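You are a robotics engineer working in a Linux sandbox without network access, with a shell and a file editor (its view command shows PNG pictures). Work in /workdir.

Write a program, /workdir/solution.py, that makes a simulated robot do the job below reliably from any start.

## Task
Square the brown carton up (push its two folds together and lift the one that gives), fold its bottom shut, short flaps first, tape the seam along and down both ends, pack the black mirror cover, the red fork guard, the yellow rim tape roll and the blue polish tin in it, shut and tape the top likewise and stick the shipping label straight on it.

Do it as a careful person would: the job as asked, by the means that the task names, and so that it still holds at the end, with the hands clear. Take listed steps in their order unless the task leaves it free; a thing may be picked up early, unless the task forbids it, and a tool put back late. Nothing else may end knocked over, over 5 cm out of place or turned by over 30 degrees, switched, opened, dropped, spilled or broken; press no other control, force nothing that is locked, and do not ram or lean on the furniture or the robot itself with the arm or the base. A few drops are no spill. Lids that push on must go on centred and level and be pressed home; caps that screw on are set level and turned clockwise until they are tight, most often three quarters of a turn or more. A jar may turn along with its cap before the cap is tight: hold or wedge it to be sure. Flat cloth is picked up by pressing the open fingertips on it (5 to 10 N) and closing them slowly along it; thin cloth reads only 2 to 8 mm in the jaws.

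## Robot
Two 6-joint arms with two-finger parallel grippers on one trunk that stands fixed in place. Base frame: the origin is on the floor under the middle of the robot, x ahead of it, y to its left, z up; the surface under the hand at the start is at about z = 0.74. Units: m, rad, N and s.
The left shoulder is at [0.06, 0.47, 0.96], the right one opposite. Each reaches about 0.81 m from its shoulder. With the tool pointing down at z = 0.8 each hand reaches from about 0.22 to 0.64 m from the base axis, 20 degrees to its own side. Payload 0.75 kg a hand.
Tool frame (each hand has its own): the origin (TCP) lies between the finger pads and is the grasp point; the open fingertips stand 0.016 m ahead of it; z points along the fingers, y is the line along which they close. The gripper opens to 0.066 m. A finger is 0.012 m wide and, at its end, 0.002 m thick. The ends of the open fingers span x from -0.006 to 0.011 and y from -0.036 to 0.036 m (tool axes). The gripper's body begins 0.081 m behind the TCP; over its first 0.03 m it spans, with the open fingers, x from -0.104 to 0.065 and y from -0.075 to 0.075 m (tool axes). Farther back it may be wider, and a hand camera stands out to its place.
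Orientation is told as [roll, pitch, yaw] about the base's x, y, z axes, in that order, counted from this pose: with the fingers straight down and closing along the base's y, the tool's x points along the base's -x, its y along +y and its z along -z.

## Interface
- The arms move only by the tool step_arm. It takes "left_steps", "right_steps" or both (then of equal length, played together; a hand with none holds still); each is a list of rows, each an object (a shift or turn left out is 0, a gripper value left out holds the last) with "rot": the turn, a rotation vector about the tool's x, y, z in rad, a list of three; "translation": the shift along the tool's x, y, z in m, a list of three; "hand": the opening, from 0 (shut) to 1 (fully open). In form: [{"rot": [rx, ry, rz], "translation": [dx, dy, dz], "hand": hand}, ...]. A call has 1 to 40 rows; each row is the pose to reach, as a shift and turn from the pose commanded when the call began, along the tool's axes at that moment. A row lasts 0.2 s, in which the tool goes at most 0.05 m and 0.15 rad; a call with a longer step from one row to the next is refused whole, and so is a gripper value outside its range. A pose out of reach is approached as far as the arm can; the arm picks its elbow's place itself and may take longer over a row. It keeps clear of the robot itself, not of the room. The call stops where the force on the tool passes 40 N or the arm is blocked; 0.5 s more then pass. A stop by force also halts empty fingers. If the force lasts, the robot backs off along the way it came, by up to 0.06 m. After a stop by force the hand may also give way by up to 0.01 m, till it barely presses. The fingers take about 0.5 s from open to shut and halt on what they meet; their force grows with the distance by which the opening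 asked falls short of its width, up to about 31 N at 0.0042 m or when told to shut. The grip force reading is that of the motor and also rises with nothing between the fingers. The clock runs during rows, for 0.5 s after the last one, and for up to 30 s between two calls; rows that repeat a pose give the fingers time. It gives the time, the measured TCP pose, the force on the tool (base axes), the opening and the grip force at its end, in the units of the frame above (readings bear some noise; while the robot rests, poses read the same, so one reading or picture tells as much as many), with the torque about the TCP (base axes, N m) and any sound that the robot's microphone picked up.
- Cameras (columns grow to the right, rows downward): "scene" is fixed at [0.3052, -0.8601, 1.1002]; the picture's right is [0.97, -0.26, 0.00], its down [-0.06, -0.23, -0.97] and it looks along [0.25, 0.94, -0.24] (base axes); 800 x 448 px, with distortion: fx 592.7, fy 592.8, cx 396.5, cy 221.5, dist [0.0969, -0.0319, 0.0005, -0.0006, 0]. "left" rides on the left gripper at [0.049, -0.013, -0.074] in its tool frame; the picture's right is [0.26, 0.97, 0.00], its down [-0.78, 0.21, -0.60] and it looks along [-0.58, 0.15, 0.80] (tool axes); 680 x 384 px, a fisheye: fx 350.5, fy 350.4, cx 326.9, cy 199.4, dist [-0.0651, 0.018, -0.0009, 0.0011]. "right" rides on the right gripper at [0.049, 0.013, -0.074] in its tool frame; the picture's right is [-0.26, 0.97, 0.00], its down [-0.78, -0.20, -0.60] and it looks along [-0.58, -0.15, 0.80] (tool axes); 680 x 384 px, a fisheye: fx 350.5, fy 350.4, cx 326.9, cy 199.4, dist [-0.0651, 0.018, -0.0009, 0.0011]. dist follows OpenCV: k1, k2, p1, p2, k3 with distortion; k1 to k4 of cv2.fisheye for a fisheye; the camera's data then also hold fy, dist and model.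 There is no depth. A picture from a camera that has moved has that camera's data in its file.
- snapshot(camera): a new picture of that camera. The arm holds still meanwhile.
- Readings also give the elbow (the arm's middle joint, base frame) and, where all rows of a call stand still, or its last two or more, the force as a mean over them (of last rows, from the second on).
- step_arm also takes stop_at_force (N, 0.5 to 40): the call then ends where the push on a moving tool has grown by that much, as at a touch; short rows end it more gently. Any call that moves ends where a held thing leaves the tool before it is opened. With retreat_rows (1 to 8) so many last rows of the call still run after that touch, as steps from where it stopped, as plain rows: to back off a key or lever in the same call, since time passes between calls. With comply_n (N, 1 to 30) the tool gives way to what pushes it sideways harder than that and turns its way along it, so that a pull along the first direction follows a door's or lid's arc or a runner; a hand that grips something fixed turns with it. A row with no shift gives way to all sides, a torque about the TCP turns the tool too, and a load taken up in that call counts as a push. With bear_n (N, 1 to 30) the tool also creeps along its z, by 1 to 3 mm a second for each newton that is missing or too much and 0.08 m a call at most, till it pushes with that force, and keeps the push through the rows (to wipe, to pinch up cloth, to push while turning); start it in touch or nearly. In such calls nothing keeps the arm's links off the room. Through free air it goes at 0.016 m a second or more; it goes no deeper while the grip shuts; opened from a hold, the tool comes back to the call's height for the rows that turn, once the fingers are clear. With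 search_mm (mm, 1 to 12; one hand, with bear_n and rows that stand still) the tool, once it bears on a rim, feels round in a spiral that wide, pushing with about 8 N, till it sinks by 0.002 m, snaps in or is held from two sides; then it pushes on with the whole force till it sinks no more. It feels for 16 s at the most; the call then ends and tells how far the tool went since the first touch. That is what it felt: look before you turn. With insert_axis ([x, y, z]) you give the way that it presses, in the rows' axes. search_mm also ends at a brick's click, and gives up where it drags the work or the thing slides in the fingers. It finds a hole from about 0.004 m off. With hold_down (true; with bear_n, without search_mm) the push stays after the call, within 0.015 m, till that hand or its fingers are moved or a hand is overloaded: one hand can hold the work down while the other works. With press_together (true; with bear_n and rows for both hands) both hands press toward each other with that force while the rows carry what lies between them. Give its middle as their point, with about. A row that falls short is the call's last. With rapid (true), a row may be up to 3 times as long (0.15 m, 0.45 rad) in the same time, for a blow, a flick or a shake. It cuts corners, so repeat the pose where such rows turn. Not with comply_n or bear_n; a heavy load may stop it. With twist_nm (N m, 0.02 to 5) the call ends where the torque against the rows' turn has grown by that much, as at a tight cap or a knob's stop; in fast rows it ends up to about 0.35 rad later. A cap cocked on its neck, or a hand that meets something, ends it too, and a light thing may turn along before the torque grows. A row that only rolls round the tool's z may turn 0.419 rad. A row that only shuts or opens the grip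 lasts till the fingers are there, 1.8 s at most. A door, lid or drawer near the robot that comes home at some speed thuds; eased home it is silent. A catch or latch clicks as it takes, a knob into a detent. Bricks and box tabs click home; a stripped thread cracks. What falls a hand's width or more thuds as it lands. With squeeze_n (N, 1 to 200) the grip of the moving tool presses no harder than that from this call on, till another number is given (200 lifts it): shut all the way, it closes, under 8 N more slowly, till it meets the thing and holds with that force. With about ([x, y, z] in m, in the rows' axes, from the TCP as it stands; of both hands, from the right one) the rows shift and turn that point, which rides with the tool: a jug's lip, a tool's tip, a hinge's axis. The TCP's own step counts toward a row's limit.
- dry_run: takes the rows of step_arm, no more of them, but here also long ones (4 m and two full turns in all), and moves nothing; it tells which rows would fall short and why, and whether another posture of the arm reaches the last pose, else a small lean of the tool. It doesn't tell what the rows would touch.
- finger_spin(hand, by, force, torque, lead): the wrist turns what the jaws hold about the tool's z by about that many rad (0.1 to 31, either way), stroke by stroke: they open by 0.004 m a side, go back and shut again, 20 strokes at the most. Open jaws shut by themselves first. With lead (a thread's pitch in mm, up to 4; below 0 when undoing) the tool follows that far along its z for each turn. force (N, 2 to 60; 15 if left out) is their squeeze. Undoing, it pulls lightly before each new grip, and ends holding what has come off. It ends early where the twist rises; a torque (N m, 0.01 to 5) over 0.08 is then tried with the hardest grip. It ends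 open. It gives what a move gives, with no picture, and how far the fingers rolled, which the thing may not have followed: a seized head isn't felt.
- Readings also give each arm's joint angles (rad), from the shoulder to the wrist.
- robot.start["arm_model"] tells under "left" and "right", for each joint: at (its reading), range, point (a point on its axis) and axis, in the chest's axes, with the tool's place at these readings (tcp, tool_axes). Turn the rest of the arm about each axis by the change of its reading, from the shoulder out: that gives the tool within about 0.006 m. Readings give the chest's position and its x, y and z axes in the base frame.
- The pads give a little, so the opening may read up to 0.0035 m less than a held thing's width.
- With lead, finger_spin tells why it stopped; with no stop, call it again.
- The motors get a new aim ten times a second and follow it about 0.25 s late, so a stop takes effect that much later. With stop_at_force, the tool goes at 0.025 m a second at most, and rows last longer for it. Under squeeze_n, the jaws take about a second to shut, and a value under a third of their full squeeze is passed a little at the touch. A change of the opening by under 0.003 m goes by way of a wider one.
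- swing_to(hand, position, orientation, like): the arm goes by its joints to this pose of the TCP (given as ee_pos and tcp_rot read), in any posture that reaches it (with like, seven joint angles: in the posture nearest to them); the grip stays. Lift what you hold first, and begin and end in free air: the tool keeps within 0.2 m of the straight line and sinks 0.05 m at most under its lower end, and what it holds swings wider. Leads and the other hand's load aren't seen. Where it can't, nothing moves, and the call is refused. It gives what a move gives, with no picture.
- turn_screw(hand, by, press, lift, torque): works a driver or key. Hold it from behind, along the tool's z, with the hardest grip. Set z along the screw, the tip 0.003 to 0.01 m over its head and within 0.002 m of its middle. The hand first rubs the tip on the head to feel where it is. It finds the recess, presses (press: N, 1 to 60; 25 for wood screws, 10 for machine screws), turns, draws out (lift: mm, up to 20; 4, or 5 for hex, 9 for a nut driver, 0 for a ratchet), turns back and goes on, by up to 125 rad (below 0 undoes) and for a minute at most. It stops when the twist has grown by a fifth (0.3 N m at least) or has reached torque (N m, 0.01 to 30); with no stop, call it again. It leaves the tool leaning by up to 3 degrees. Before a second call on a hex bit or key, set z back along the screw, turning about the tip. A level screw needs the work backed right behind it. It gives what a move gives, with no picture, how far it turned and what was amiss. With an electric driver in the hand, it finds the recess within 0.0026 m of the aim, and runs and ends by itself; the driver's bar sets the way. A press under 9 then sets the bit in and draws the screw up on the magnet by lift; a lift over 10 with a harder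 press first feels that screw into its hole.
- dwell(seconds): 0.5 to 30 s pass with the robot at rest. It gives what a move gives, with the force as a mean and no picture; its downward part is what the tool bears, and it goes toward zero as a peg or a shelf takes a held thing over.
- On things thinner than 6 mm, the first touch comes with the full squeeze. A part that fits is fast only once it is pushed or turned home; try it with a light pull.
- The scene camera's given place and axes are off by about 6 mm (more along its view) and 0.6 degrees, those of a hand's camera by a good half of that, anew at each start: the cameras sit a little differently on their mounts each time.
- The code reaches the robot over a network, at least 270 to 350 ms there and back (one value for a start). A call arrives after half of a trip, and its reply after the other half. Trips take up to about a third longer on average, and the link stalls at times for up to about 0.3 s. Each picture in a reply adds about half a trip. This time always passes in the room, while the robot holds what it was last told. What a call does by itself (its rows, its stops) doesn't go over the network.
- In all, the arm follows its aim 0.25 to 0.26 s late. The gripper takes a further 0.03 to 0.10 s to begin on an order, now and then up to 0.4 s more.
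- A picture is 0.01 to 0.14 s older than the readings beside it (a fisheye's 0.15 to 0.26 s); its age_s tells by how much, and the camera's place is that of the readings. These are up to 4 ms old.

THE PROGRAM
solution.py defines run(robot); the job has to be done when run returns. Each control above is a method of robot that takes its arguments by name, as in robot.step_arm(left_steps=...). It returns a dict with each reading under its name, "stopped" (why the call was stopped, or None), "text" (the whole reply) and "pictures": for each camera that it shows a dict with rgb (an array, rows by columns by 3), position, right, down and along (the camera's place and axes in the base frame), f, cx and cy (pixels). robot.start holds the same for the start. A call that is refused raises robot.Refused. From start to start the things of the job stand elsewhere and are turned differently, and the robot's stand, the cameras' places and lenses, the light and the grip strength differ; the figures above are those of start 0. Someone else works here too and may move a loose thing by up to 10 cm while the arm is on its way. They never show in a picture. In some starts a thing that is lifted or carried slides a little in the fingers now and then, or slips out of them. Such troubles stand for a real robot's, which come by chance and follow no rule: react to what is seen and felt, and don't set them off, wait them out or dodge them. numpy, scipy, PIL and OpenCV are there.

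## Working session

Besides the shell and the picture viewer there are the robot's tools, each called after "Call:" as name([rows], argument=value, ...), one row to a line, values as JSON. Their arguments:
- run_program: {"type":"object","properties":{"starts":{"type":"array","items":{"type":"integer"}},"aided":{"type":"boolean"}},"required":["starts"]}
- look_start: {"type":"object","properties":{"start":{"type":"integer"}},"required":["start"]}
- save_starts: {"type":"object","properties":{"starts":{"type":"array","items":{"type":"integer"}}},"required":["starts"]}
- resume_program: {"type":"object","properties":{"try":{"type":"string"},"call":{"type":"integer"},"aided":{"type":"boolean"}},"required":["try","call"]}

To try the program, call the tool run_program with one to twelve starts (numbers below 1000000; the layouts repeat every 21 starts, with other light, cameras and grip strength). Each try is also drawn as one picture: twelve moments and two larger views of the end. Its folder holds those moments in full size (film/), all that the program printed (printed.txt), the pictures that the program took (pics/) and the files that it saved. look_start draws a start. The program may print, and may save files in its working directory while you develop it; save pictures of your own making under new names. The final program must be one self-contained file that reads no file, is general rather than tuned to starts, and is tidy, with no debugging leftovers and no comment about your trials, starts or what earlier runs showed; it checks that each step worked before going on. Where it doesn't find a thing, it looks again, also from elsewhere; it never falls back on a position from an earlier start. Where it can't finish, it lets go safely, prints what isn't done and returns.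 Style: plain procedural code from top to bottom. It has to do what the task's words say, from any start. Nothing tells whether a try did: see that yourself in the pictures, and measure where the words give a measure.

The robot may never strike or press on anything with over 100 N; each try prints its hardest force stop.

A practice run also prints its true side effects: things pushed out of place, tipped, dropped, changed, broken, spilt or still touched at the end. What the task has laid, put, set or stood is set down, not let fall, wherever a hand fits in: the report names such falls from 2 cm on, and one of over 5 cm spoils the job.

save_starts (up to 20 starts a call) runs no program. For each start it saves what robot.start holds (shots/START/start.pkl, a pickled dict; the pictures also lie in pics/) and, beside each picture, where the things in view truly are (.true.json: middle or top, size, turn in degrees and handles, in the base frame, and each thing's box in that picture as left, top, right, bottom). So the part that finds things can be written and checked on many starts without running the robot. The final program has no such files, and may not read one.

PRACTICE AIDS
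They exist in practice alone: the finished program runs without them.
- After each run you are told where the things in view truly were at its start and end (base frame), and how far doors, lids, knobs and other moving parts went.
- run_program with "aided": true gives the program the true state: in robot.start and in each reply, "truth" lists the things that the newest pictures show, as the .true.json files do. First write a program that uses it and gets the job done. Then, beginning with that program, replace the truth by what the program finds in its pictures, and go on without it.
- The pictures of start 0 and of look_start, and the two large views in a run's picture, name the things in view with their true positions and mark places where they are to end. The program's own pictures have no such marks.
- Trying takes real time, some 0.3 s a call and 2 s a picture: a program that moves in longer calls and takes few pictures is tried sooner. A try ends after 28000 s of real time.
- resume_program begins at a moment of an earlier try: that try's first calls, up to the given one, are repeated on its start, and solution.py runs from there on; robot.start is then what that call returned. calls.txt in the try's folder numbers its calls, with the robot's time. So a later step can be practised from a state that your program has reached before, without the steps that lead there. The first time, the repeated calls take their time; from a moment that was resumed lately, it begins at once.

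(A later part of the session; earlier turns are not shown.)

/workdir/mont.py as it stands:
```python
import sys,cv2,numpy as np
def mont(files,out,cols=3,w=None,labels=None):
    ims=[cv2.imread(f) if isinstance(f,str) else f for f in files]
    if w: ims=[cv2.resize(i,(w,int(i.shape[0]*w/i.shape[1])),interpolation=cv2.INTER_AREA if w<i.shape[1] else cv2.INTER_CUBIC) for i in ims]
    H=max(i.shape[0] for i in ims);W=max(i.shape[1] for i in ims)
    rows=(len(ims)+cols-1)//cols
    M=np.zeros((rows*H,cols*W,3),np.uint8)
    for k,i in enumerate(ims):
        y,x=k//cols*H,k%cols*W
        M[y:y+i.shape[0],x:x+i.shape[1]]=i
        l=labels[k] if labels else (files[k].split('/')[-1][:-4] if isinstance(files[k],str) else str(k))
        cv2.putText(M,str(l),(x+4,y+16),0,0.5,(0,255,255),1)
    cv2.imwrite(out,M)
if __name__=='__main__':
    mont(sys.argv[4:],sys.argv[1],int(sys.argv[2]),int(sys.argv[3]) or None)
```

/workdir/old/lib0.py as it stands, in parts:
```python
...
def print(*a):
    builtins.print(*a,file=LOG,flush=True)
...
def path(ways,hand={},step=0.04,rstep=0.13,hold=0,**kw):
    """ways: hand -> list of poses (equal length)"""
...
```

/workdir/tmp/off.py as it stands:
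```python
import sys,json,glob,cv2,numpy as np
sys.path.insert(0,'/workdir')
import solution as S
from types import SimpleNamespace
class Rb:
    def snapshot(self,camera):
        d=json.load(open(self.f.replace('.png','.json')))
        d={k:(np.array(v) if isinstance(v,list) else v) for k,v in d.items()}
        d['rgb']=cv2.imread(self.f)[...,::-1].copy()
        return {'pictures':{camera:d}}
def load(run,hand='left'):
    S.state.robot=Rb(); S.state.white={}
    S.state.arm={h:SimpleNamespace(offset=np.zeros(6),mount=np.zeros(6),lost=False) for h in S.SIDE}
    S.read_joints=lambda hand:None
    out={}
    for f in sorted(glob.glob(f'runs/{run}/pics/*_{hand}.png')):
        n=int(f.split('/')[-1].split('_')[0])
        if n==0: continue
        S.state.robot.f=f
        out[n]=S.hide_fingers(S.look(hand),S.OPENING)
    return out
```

View /workdir/tmp/goods.png

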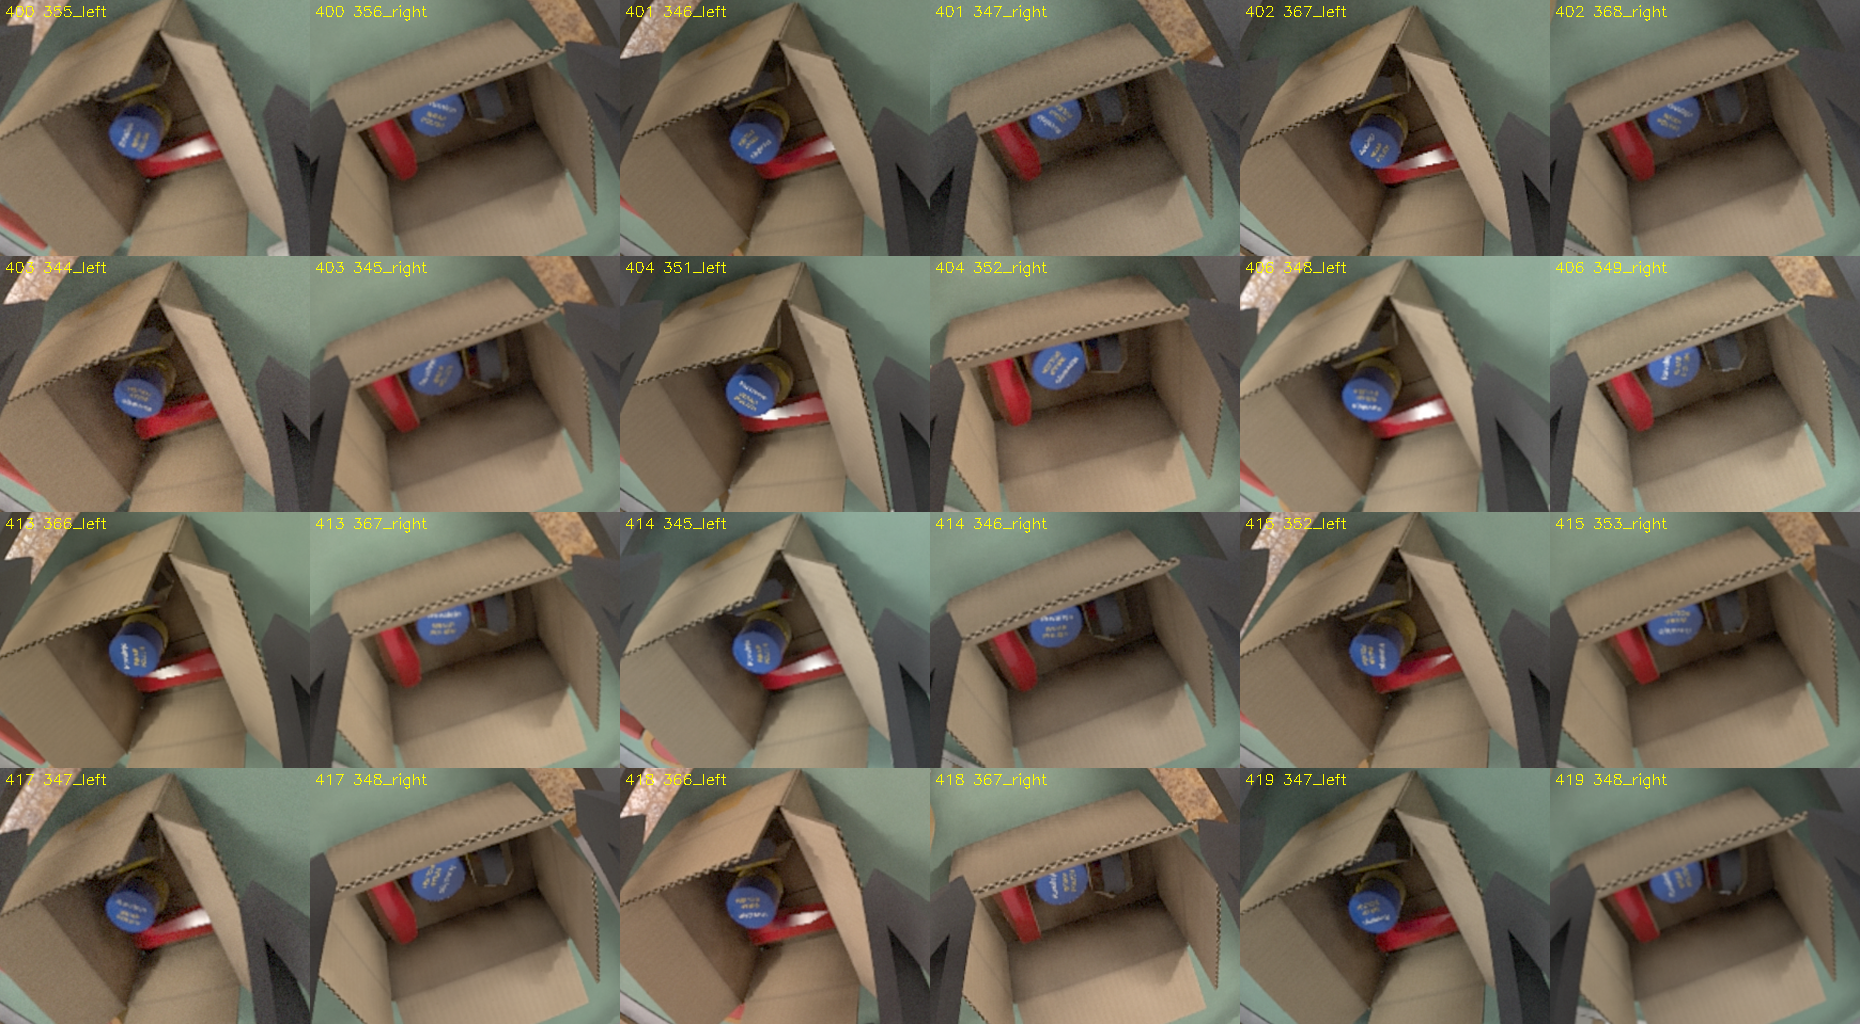

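View /workdir/tmp/label.png

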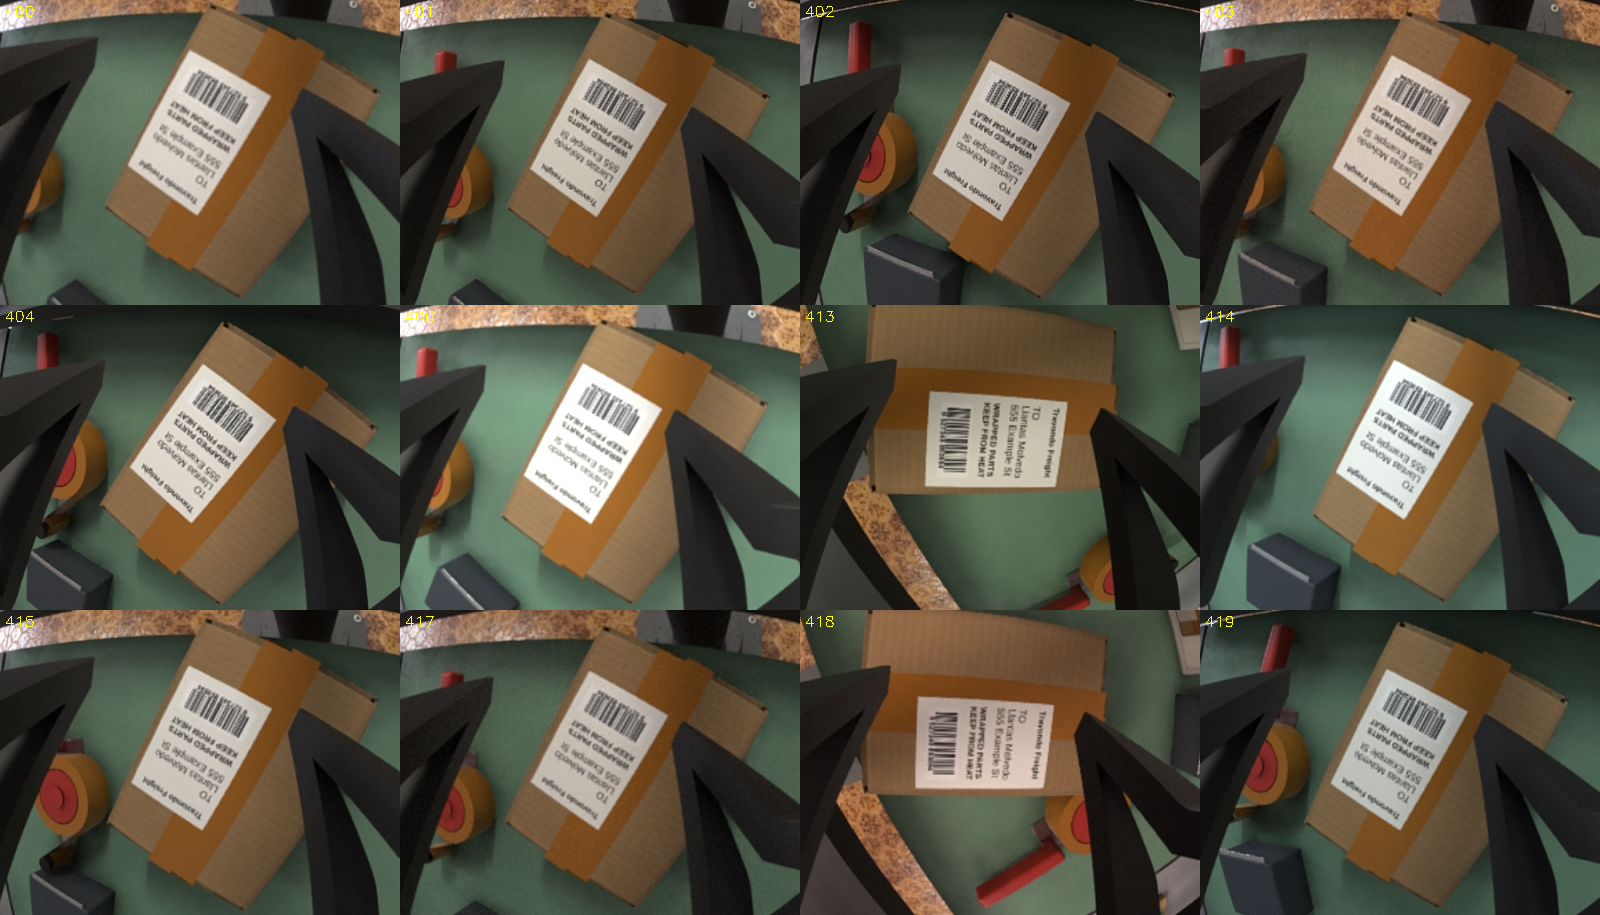

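```bash
cd /workdir && cat > tmp/chk3.py <<'E'
import sys,glob,cv2
sys.path.insert(0,'/workdir')
from mont import mont
ims=[];lab=[]
for st in sys.argv[2:]:
    P=[f for f in sorted(glob.glob(f'runs/{sys.argv[1]}_start{st}/pics/*.png')) if '/000_' not in f]
    s=''.join('l' if 'left' in p else 'r' for p in P); i=s.index('llllllll',20); j=s.index('r',i)
    for f in P[i:j]: ims.append(cv2.imread(f)); lab.append(st+' '+f.split('/')[-1][:3])
    while len(ims)%7: ims.append(ims[0]*0); lab.append('')
mont(ims,'tmp/m.png',7,280,lab)
E
python3 tmp/chk3.py 093 400 402 413 418; python3 mont.py tmp/m2.png 4 450 $(ls runs/093_start418/pics/*_right.png | tail -11)
```

```text
(no output)
```

View /workdir/tmp/m.png

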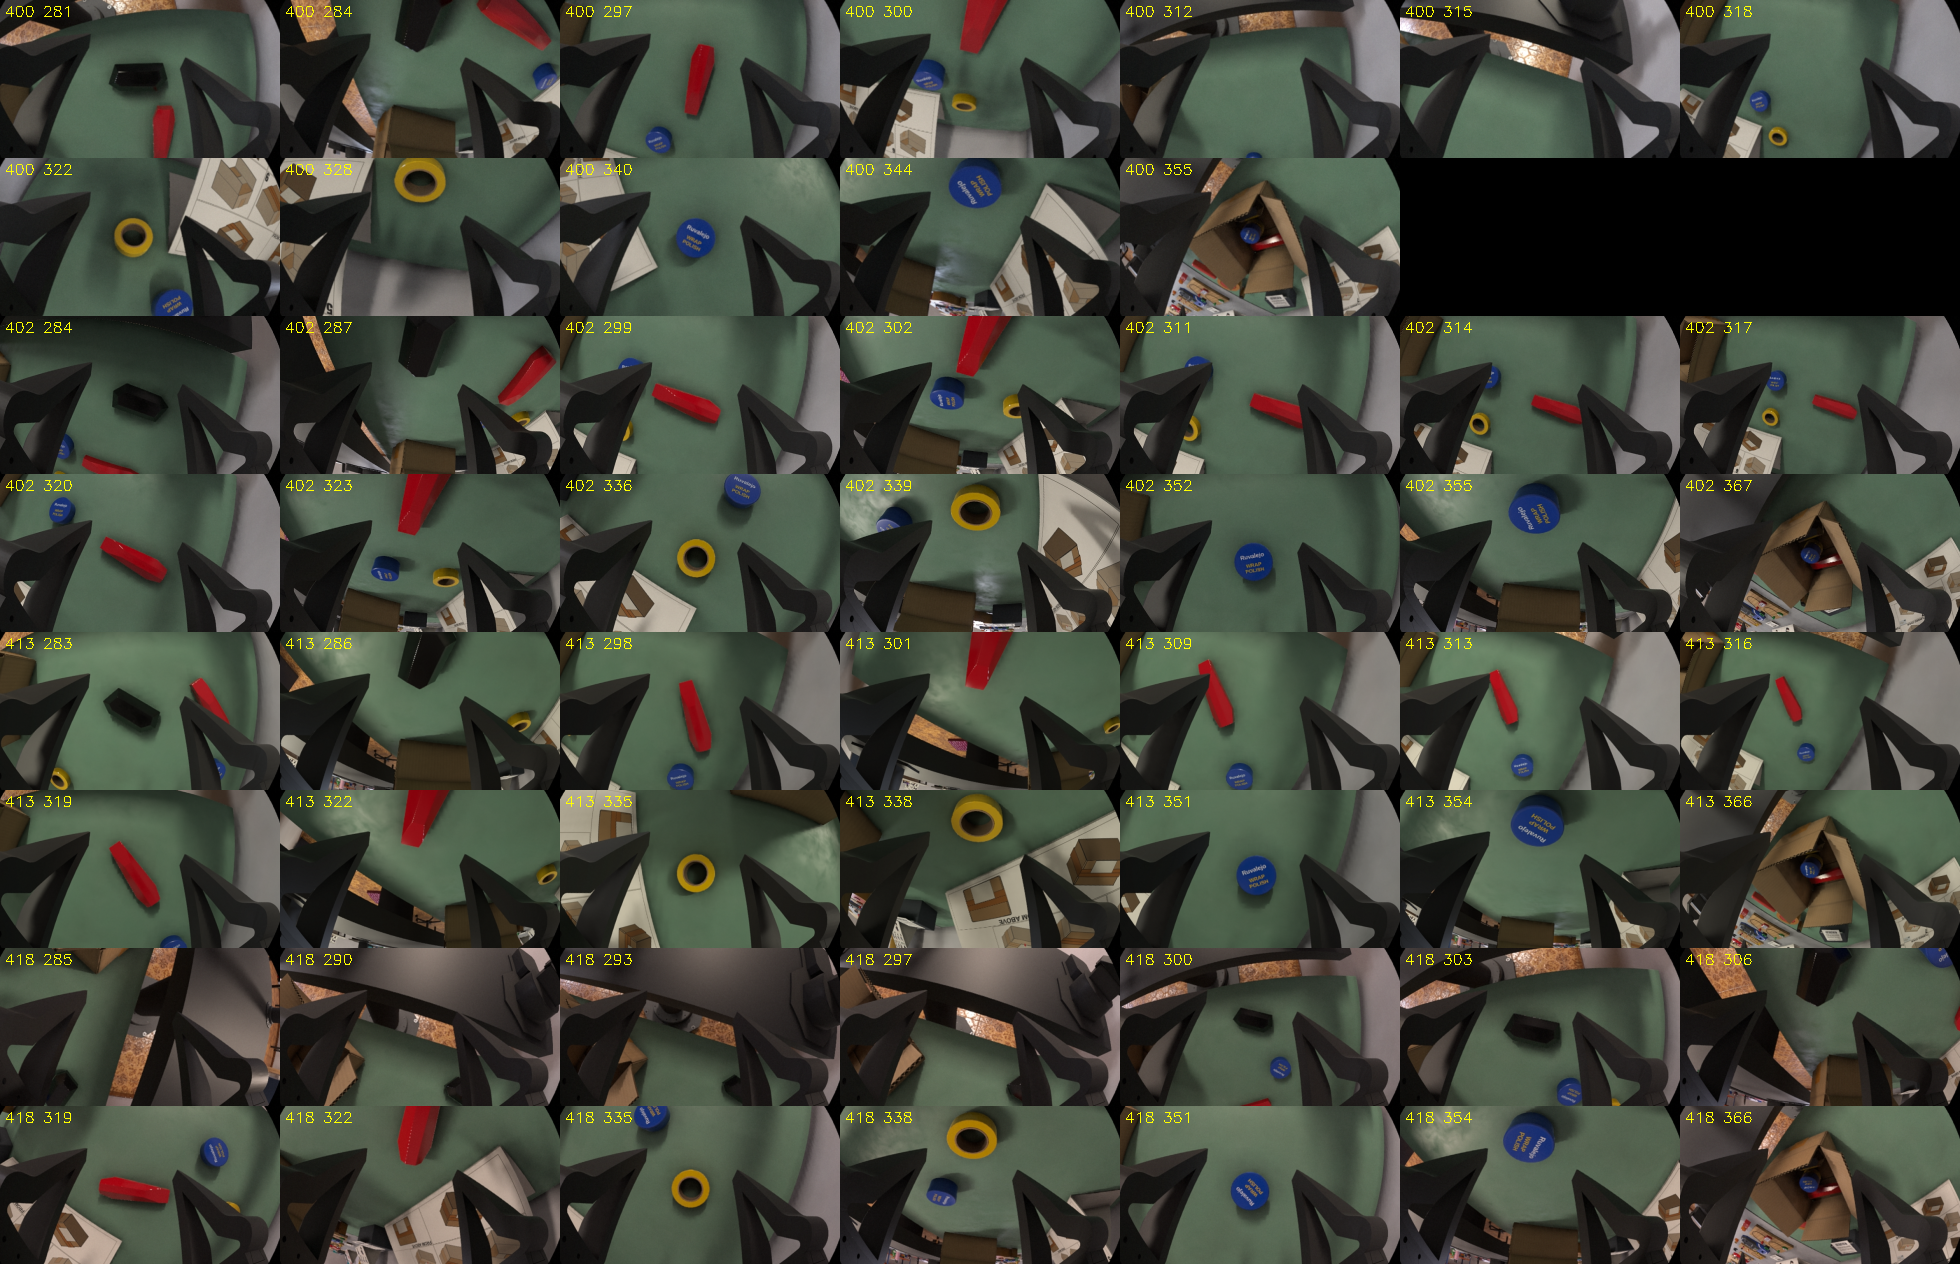

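View /workdir/tmp/m2.png

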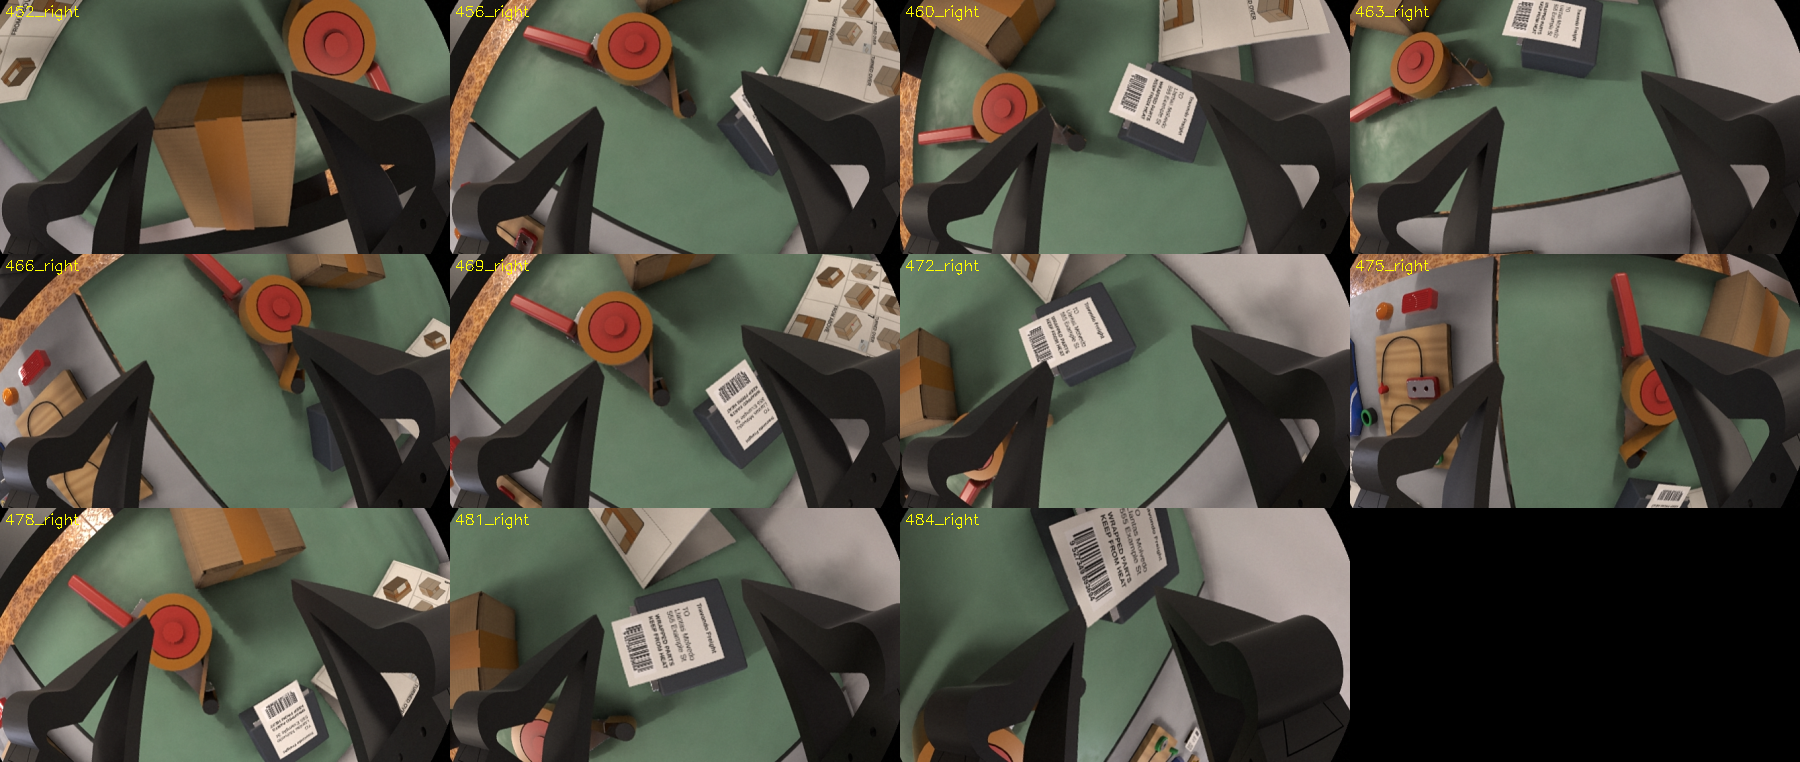

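```bash
cd /workdir && for s in 402 413 403; do echo $s; python3 - $s <<'E'
import sys,glob
L=[l.split() for l in open(f'runs/093_start{sys.argv[1]}/calls.txt') if l[0].isdigit()]
P=[f for f in sorted(glob.glob(f'runs/093_start{sys.argv[1]}/pics/*.png')) if '/000_' not in f]
s=''.join('l' if 'left' in p else 'r' for p in P); i=s.index('llllllll',20)
snaps=[k for k,l in enumerate(L) if l[3]=='snapshot']
a,b=snaps[i+3],snaps[i+4]
print(' | '.join('%s %s %.1f'%(L[k][0],L[k][3][:4],float(L[k][1])-float(L[k-1][1])) for k in range(a,b+1)))
E
done; python3 mont.py tmp/m.png 3 640 runs/093_start402/pics/{299,302,311}_left.png runs/093_start413/pics/{298,301,309}_left.png
```

```text
402
260 snap 0.4 | 261 step 2.8 | 262 step 1.5 | 263 step 1.4 | 264 step 2.9 | 265 step 1.1 | 266 swin 2.3 | 267 step 1.5 | 268 snap 0.3
413
259 snap 0.4 | 260 step 2.9 | 261 step 1.5 | 262 step 1.5 | 263 step 2.8 | 264 step 1.1 | 265 swin 3.0 | 266 step 1.5 | 267 snap 0.5
403
255 snap 0.4 | 256 step 2.8 | 257 step 1.7 | 258 step 2.0 | 259 step 5.1 | 260 step 3.8 | 261 step 1.2 | 262 step 3.2 | 263 step 2.6 | 264 swin 3.4 | 265 step 1.3 | 266 step 1.6 | 267 snap 0.3
```

View /workdir/tmp/m.png

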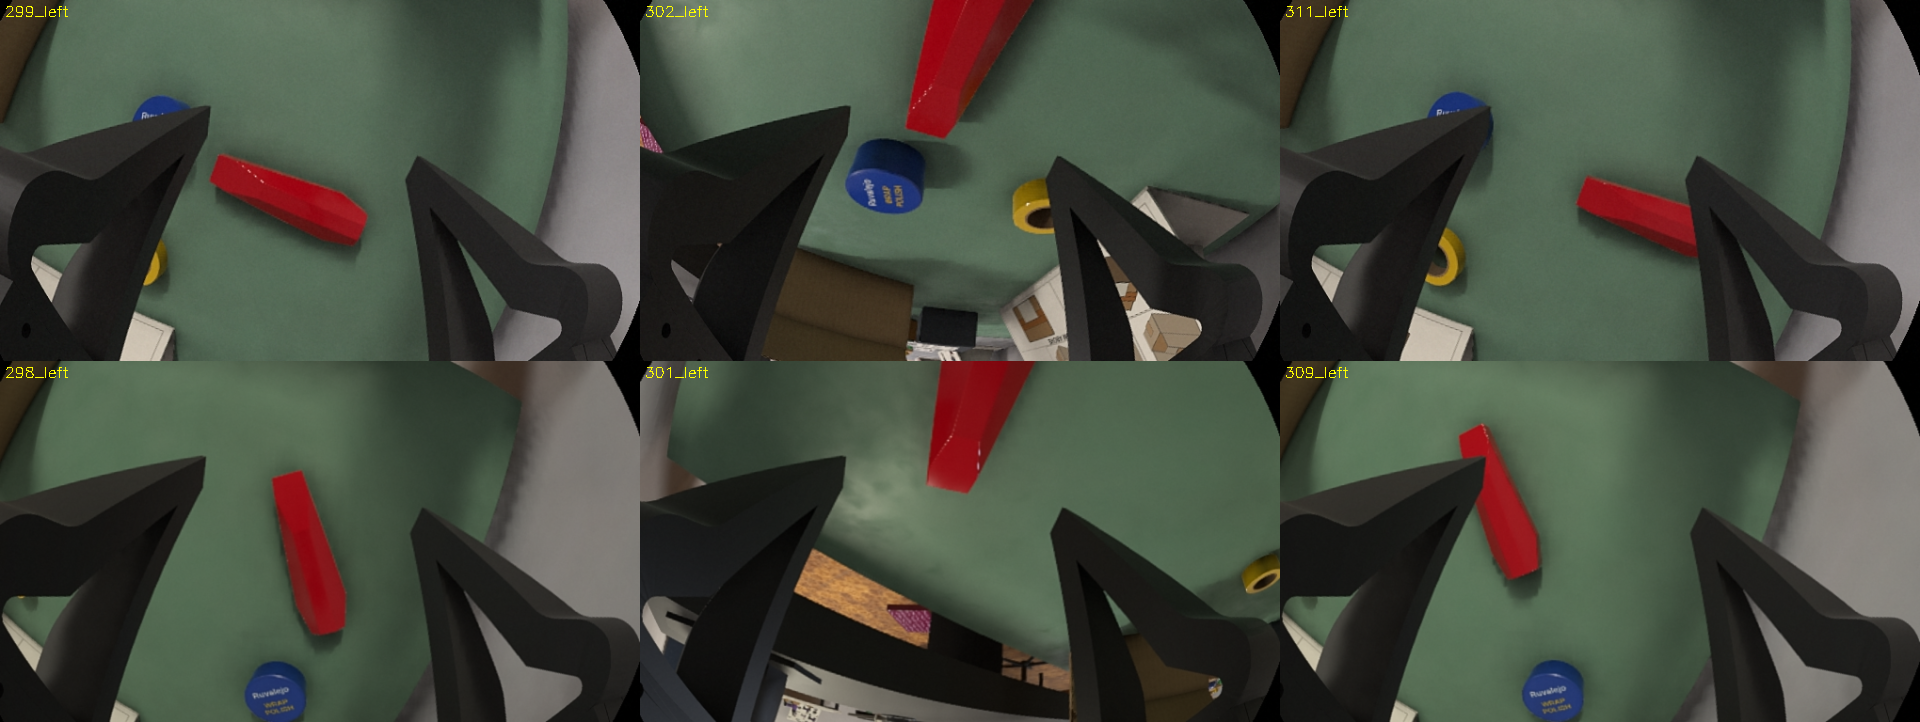

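```bash
cd /workdir && cat src/[a-y]*.py | cmp - solution.py && echo same && cmp solution.py old/final_093.py && echo same093 && wc solution.py && python3 -c "import ast;ast.parse(open('solution.py').read());print('ok')" && grep -n -i -E "open\(|pickle|imwrite|np\.save|np\.load|truth|start [0-9]|run [0-9]|debug|todo" solution.py | head -20; grep -n "squeeze_n" solution.py
```

```text
same
same093
 1829 12333 90780 solution.py
ok
1413:        set_grip("right", 0, squeeze_n=12)
1416:    set_grip("right", 1, squeeze_n=200)
1440:        set_grip("right", 0, squeeze_n=12)
1444:            set_grip("right", 0, squeeze_n=200)
1449:        set_grip("right", 1, squeeze_n=200)
1460:        set_grip("right", 0, squeeze_n=14)
1463:    set_grip("right", 1, squeeze_n=200)
1647:            set_grip("left", 0, squeeze_n=30)
1652:                set_grip("left", min(1.0, (width("left") + 0.012) / OPENING), squeeze_n=200)
1656:            set_grip("left", 1, squeeze_n=200)
1661:        set_grip("left", 1, squeeze_n=200)
1799:        set_grip(hand, 1, squeeze_n=200)
```

```bash
cd /workdir && sed -n 1560,1720p solution.py
```

```text
def tape_seam(box):
    """Tape the folded flaps shut and put the gun back."""
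    for _ in range(4):
        take_gun(box)
        lay_tape(box)
        if holds("right"):
            return_gun()
        box = refind(box, [90, 90, 80, 80])
        if is_taped(box):
            break
    else:
        raise Trouble("the tape does not lie along the seam and down both ends")
    if state.gun_out:
        take_gun(box)
        return_gun()
    return box


# ---------------------------------------------------------------- packing

def clearance(pose, points):
    """How far the hand stays from some points; below 0 where they are inside it."""
    local = (points - pose[0]) @ pose[1]
    beyond = np.array([np.maximum(low - local, local - high) for low, high in HAND_BLOCKS])
    return (np.linalg.norm(np.maximum(beyond, 0), axis=2) + np.minimum(beyond.max(2), 0)).min()


def stand_edges():
    return np.concatenate([np.linspace(vec(STAND_FRONT, -0.1, z), vec(STAND_FRONT, 0.7, z), 80) for z in (STAND_TOP, STAND_TOP - 0.02)])


def plan_grasp(box, thing, offset, placing, tried):
    """The poses that take a thing off the table, in another way than those tried: the grasp, drawn back along the fingers, and high, away from the edge."""
    solids = standing_shape(numbers(box), box.at[2])
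    edges = [np.linspace(a, b, 12) for solid in solids for a, b in combinations(solid, 2)]
    points = np.concatenate(edges + [stand_edges()])
    plans = []
    for lean, aside, x in product((20, 30, 40), (0, 10, -10, 18, -18), [thing.along, -thing.along] if offset else map(level, range(0, 360, 20))):
        grasp = vec(*(thing.at - offset * x)[:2], TABLE + 0.022 + abs(aside) / 3000), turn(x, aside) @ inward(x, 90 - lean)
        back = shifted(grasp, -0.08 * grasp[1][:, 2])
        poses = [grasp, back, (vec(max(back[0][0], 0.37), back[0][1], 0.96), back[1])]
        clear = min(clearance(between(a, b, t), points) for a, b in zip(poses, poses[1:]) for t in (0, 0.3, 0.6))
        again = any(np.linalg.norm(grasp[0] - p) < 0.01 and np.linalg.norm(rotvec(grasp[1].T @ R)) < 0.15 for p, R in tried)
        liking = 0.001 * (x @ box.n) - 0.002 * lean - 0.003 * abs(aside) - 0.1 * again + 5 * np.clip(wall_room(back), -0.02, 0)
        plans.append((5 * min(clear, 0.02) + 10 * min(clear, 0.006) + min(room("left", poses + placing)[0], 0.15) + liking, poses))
    return max(plans, key=lambda plan: plan[0])[1]


def draw_out(thing, height):
    """Drag a thing under the fingertips away from the stand."""
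    top = vec(max(thing.at[0], STAND_FRONT + 0.02), thing.at[1], TABLE + height)
    above, near, *dragging, off = [(*placed(BACK_EDGE, inward(X, 58) @ ROLLED, top + out * X + lift * Z), -push * Z) for out, lift, push in (
        (0.06, 0.1, 0), (0.01, 0.02, 0), (0, 0, 0), (0, 0, 4), (0.07, 0, 4), (0.07, 0, 0), (0.08, 0.05, 0))]
    travel("left", above, near, *dragging)
    move("left", near, grip=0, pace=0.02)
    move("left", *dragging, off, pace=0.008)


def lies_inside(box, test):
    """Look whether a thing of this colour lies in the open carton."""
    view, = look_at(vec(*box.at[:2], UPRIGHT - 0.05), {"left": box.angle + 90}, 85, 0.34)
    return any(p.length > 0.04 and abs((p.at - box.at) @ box.d) < LONG and abs((p.at - box.at) @ box.n) < SHORT
               for p in patches(view, is_jet if test is is_black else test, 0.77))


def pack_one(box, name, test, size, offset, along, roll, height):
    """Take one thing off the table, `offset` from its middle, and set it down in the carton, `along` from the middle toward the near end."""
    R = turn(box.n, roll) @ inward(box.n, 70)
    inside = vec(*box.at[:2], height) + along * box.d - 0.025 * box.n
    above = inside - 0.25 * along * box.d
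    placing = [(vec(*above[:2], 0.96), R), (above + 0.01 * Z, R), (inside, R)]
    places = [(0.34, 0.34), (0.24, 0.42), (0.5, 0.44), (0.56, 0.25), (0.24, 0.27), (0.36, 0.52), (0.62, 0.08), (0.66, 0.42), (0.3, 0.2),
              (0.42, 0.22), (0.55, 0.56), (0.24, 0.54)]
    tried = []
    for _ in range(7):
        thing = seek("left", name, partial(spot_good, test=test, size=size), places, 0.185 + 0.65 * size[0])
        grasp, back, high = plan_grasp(box, thing, offset, placing, tried)
        if min(clearance(between(grasp, back, t), stand_edges()) for t in (0, 0.3, 0.6)) < 0.003:
            draw_out(thing, size[2])
            continue
        travel("left", high, back, grasp, back, high, *placing)
        move("left", back, grip=1, rest=1)
        if not still_there(see("left"), thing):
            continue
        tried.append(grasp)
        if move("left", grasp, pace=0.01, rest=1):
            set_grip("left", 0, squeeze_n=30)
        taken = holds("left") and width("left") < OPENING - 0.004
        if taken and move("left", back, pace=0.015) and move("left", high, placing[0]) and holds("left"):
            move("left", *placing[1:], pace=0.015, rest=1)
            if holds("left") and where("left")[0][2] < UPRIGHT - 0.035:
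                set_grip("left", min(1.0, (width("left") + 0.012) / OPENING), squeeze_n=200)
                move("left", shifted(placing[1], 0.01 * Z), placing[0], pace=0.02)
                return
        if not taken:
            set_grip("left", 1, squeeze_n=200)
        move("left", (vec(*aim("left")[0][:2], 0.96), aim("left")[1]), pace=0.02)
        lost = taken and not holds("left")
        if taken and not lost:
            move("left", high, back, grasp, pace=0.02)
        set_grip("left", 1, squeeze_n=200)
        if lost and lies_inside(box, test):
            return
    raise Trouble(f"the {name} could not be put in")


def pack(box):
    """Put the long things across the carton's ends, the roll between them and the tin on the roll."""
    park("right")
    pack_one(box, "mirror cover", is_black, (0.102, 0.049, 0.03), 0.012, 0.042, 12, 0.779)
    pack_one(box, "fork guard", is_red, (0.13, 0.042, 0.025), 0.024, -0.06, -25, 0.778)
    pack_one(box, "rim tape roll", is_yellow, (0.056, 0.056, 0.02), 0.0, -0.01, 0, 0.776)
    pack_one(box, "polish tin", is_blue, (0.056, 0.056, 0.028), 0.0, -0.01, 0, 0.792)
    return refind(box)


# ---------------------------------------------------------------- the label

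def tab_pose(point, along, slope):
    """The right fingertips at a point, pointing along the label and closing from above and below."""
    return placed(TIP, tool_axes(leaning(along, -Z, slope), np.cross(Z, along)), point)


def spot_label(view):
    return spot(view, is_white, 0.815, 0.114, 0.076)


def taking(label, twist):
    """The poses that take the label, the hand turned by `twist` from its length: above its end, before it, astride it, and up."""
    along = label.along * np.sign(label.along[0])
    stages = (-0.015, 0.053), (-0.015, 0.003), (0.012, 0.003), (0.012, 0.043), (0, 0.14), (-0.03, 0.24)
    return [tab_pose(label.at + (u - 0.057) * along + z * Z, turn(Z, twist) @ along, 40) for u, z in stages]


def take_label():
    """Pinch the end of the label that stands out of its feeder and lift it off, with the wrist never quite straight."""
    places = [(0.58, -0.28), (0.64, -0.22), (0.7, -0.34), (0.52, -0.34), (0.58, -0.22), (0.7, -0.28), (0.46, -0.34), (0.52, -0.16), (0.64, -0.16)]
    for _ in range(3):
        label = seek("right", "label", spot_label, places, 0.26)
        ways = [taking(label, twist) for twist in (0, -4, 4, -8, 8, -12, 12)]
        above, *way = max(ways, key=lambda way: min(0.18, *[abs(q[4]) for q in joint_path("right", way, None)]))
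        travel("right", shifted(above, 0.02 * Z), *way)
        move("right", above, grip=0.5, rest=1)
        if share_of(is_white, see("right"), label, 0.7) > 0.5 and move("right", *way[:2], pace=0.008, rest=1):
            set_grip("right", 0)
            move("right", *way[2:4], pace=0.008)
            move("right", way[4], pace=0.02)
            return
    raise Trouble("the label could not be taken")


def held_label(x, pose):
    """Corners of the label in the hand; x holds how far it stands out, its shift to the side, its turn and how it droops."""
    tip, side, along = pose[0] + pose[1] @ TIP, pose[1][:, 0], pose[1][:, 2]
    along, side = leaning(along, side, x[2]), leaning(side, -along, x[2])
    down = np.cross(along, side) * np.sign(np.cross(along, side) @ -Z)
    start = tip + x[1] * side
    return np.array([start + x[0] * t * leaning(along, down, x[3] * t ** 0.5) + s * 0.038 * side for t in (0.15, 0.55, 1) for s in (1, -1)])
```

```bash
cd /workdir && ls; ls -d runs/* 2>/dev/null | tail -15; ls -d */093* 2>/dev/null; ls -d *093* 2>/dev/null
```

```text
__pycache__
cals.py
col.py
dev.py
ed.py
ex_lib.py
exp.py
exp_flip.py
exp_pack.py
exp_put.py
exp_right.py
exp_splay.py
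exp_sq.py
exp_tape1.py
exp_tape2.py
exp_topflaps.py
exp_whole.py
fl
lay.py
lg
mk
mm.py
mont.py
old
pics
runs
scan.py
shots
sm
solution.py
src
start0
tmp
trace.py
tv.py
runs/090_start343
runs/091_start343
runs/092_start343
runs/093_start400
runs/093_start401
runs/093_start402
runs/093_start403
runs/093_start404
runs/093_start406
runs/093_start413
runs/093_start414
runs/093_start415
runs/093_start417
runs/093_start418
runs/093_start419
runs/093_start400
runs/093_start401
runs/093_start402
runs/093_start403
runs/093_start404
runs/093_start406
runs/093_start413
runs/093_start414
runs/093_start415
runs/093_start417
runs/093_start418
runs/093_start419
```

```bash
cd /workdir && ls runs/093_start402 | head; ls runs/093_start402/pics | sed -n 1,5p; grep -n "squeeze_n" runs/093_start402/calls.txt | cut -c1-300 | head -40; sed -n 1,3p runs/093_start402/calls.txt | cut -c1-300
```

```text
calls.txt
film
film.png
pics
printed.txt
solution.py
000_left.json
000_left.png
000_right.json
000_right.png
000_scene.json
1 1.1 s swing_to
2 3.3 s swing_to
3 5.1 s step_arm
```

```bash
cd /workdir && grep -n "def set_grip" -A16 solution.py; grep -n "def holds" -A8 solution.py; grep -n "def still_there" -A14 solution.py; cat mk; cat tmp/cal.py | head -60; cat exp.py
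```

```text
325:def set_grip(hand, opening, **options):
326-    return play({hand: [state.arm[hand].command]}, {hand: opening}, options)
327-
328-
329-def both(pose, *stages, **options):
330-    """Lead both hands through pose(side, *stage) for each stage."""
331-    return go({hand: [pose(s, *stage) for stage in stages] for hand, s in SIDE.items()}, **options)
332-
333-
334-def hand_points(pose):
335-    return pose[0] + np.array([corner for low, high in HAND_BLOCKS for corner in product(*zip(low, high))]) @ pose[1].T
336-
337-
338-def arm_points(hand, q):
339-    """Points on a hand and along its forearm."""
340-    p, R = forward(hand, q)
341-    wrist, forearm = p - 0.1997 * R[:, 2], spin_z(-SIDE[hand] * q[0]) @ spin_y(q[1] + q[2]) @ Z
199:def holds(hand):
200-    """Whether the fingers, told to shut, have something thick between them."""
201-    return width(hand) > 0.012 and not state.arm[hand].lost
202-
203-
204-def lag(hand):
205-    """How far a hand is from where it was sent."""
206-    return np.linalg.norm(where(hand)[0] - aim(hand)[0])
207-
1039:def still_there(view, patch):
1040-    """Whether no bare table shows where a patch was."""
1041-    return share_of(partial(is_table, shade=-0.65), view, patch, 0.7) < 0.12
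1042-
1043-
1044-# ---------------------------------------------------------------- squaring the carton
1045-
1046-def press_pose(s, place, lift, push=0.0):
1047-    """A shut hand on the left or right half of the flat carton, leaning toward its shoulder where that is far."""
1048-    point = vec(place[0], place[1], TABLE + 2 * CARD + lift) + s * 0.11 * level(place[2])
1049-    return *placed(CAMERA_EDGE, inward(level(place[2] + 90 - 25 * s), np.interp(point[0], [0.36, 0.52], [88, 70])), point), -push * Z
1050-
1051-
1052-def slide_flat(place, goal):
1053-    """Slide the flat carton under the fingertips to where both hands have room at its folds. Gives its place, or None."""
#!/bin/bash
# ./mk [run call]
cd /workdir; cat src/[a-y]*.py src/z_dev.py > dev.py; cat dev.py trace.py exp.py > solution.py
if [ -n "$1" ]; then python3 - $1 $2 >> solution.py <<'PY'
import sys,glob
f=glob.glob('runs/%s/state_%s.pkl'%tuple(sys.argv[1:3]))
print('BASE=%s'%sys.argv[2])
if f: print('SAVED=%r'%open(f[0],'rb').read())
else: print('no saved state',file=sys.stderr)
PY
fi
python3 -m py_compile solution.py
# offline calibration from a final-build run -> state pickle
from off import *
import pickle,os
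run=sys.argv[1]
S.state.robot=Rb(); S.state.white={}
S.state.arm={h:SimpleNamespace(offset=np.zeros(6),mount=np.zeros(6),lost=False,target=np.zeros(6)) for h in S.SIDE}
S.read_joints=lambda hand:None
fs=[f for f in sorted(glob.glob(f'runs/{run}/pics/*.png')) if not os.path.basename(f).startswith('000')][:16]
V=[]
for f in fs:
    S.state.robot.f=f; V.append(S.look('left' if 'left' in f else 'right'))
place=S.rough_place(V[:4], S.TABLE + 0.01, (0.179, 0.125), range(30, 151, 3))
print(place,S.fit_arms(V[4:],place))
st=dict(white=S.state.white,arm=S.state.arm,gun_home=None,gun_out=False,box=S.carton_at(0.362,-0.02,158,S.UPRIGHT,[0,0,-37,-37]))
pickle.dump(st,open(f'runs/{run}/state_0.pkl','wb'))
print({h:np.degrees(a.offset).round(2) for h,a in S.state.arm.items()})

def run(robot):
    resume(robot)
    for h in SIDE: take_stock(h)
    state.views=[]
    box=state.box=carton_at(0.369,-0.019,157,UPRIGHT,[-36,-36,0,0])
    a=aim('left'); high=(vec(*a[0][:2],0.96),a[1])
    for p in [between(a,high,t) for t in (0.33,0.66,1)]:
        move('left',p)
    set_grip('left',1,squeeze_n=200)
    pack_one(box, "rim tape roll", is_yellow, (0.056, 0.056, 0.02), 0.0, -0.01, 0, 0.776)
    pack_one(box, "polish tin", is_blue, (0.056, 0.056, 0.028), 0.0, -0.01, 0, 0.792)
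    lies_inside(box,is_blue)
```

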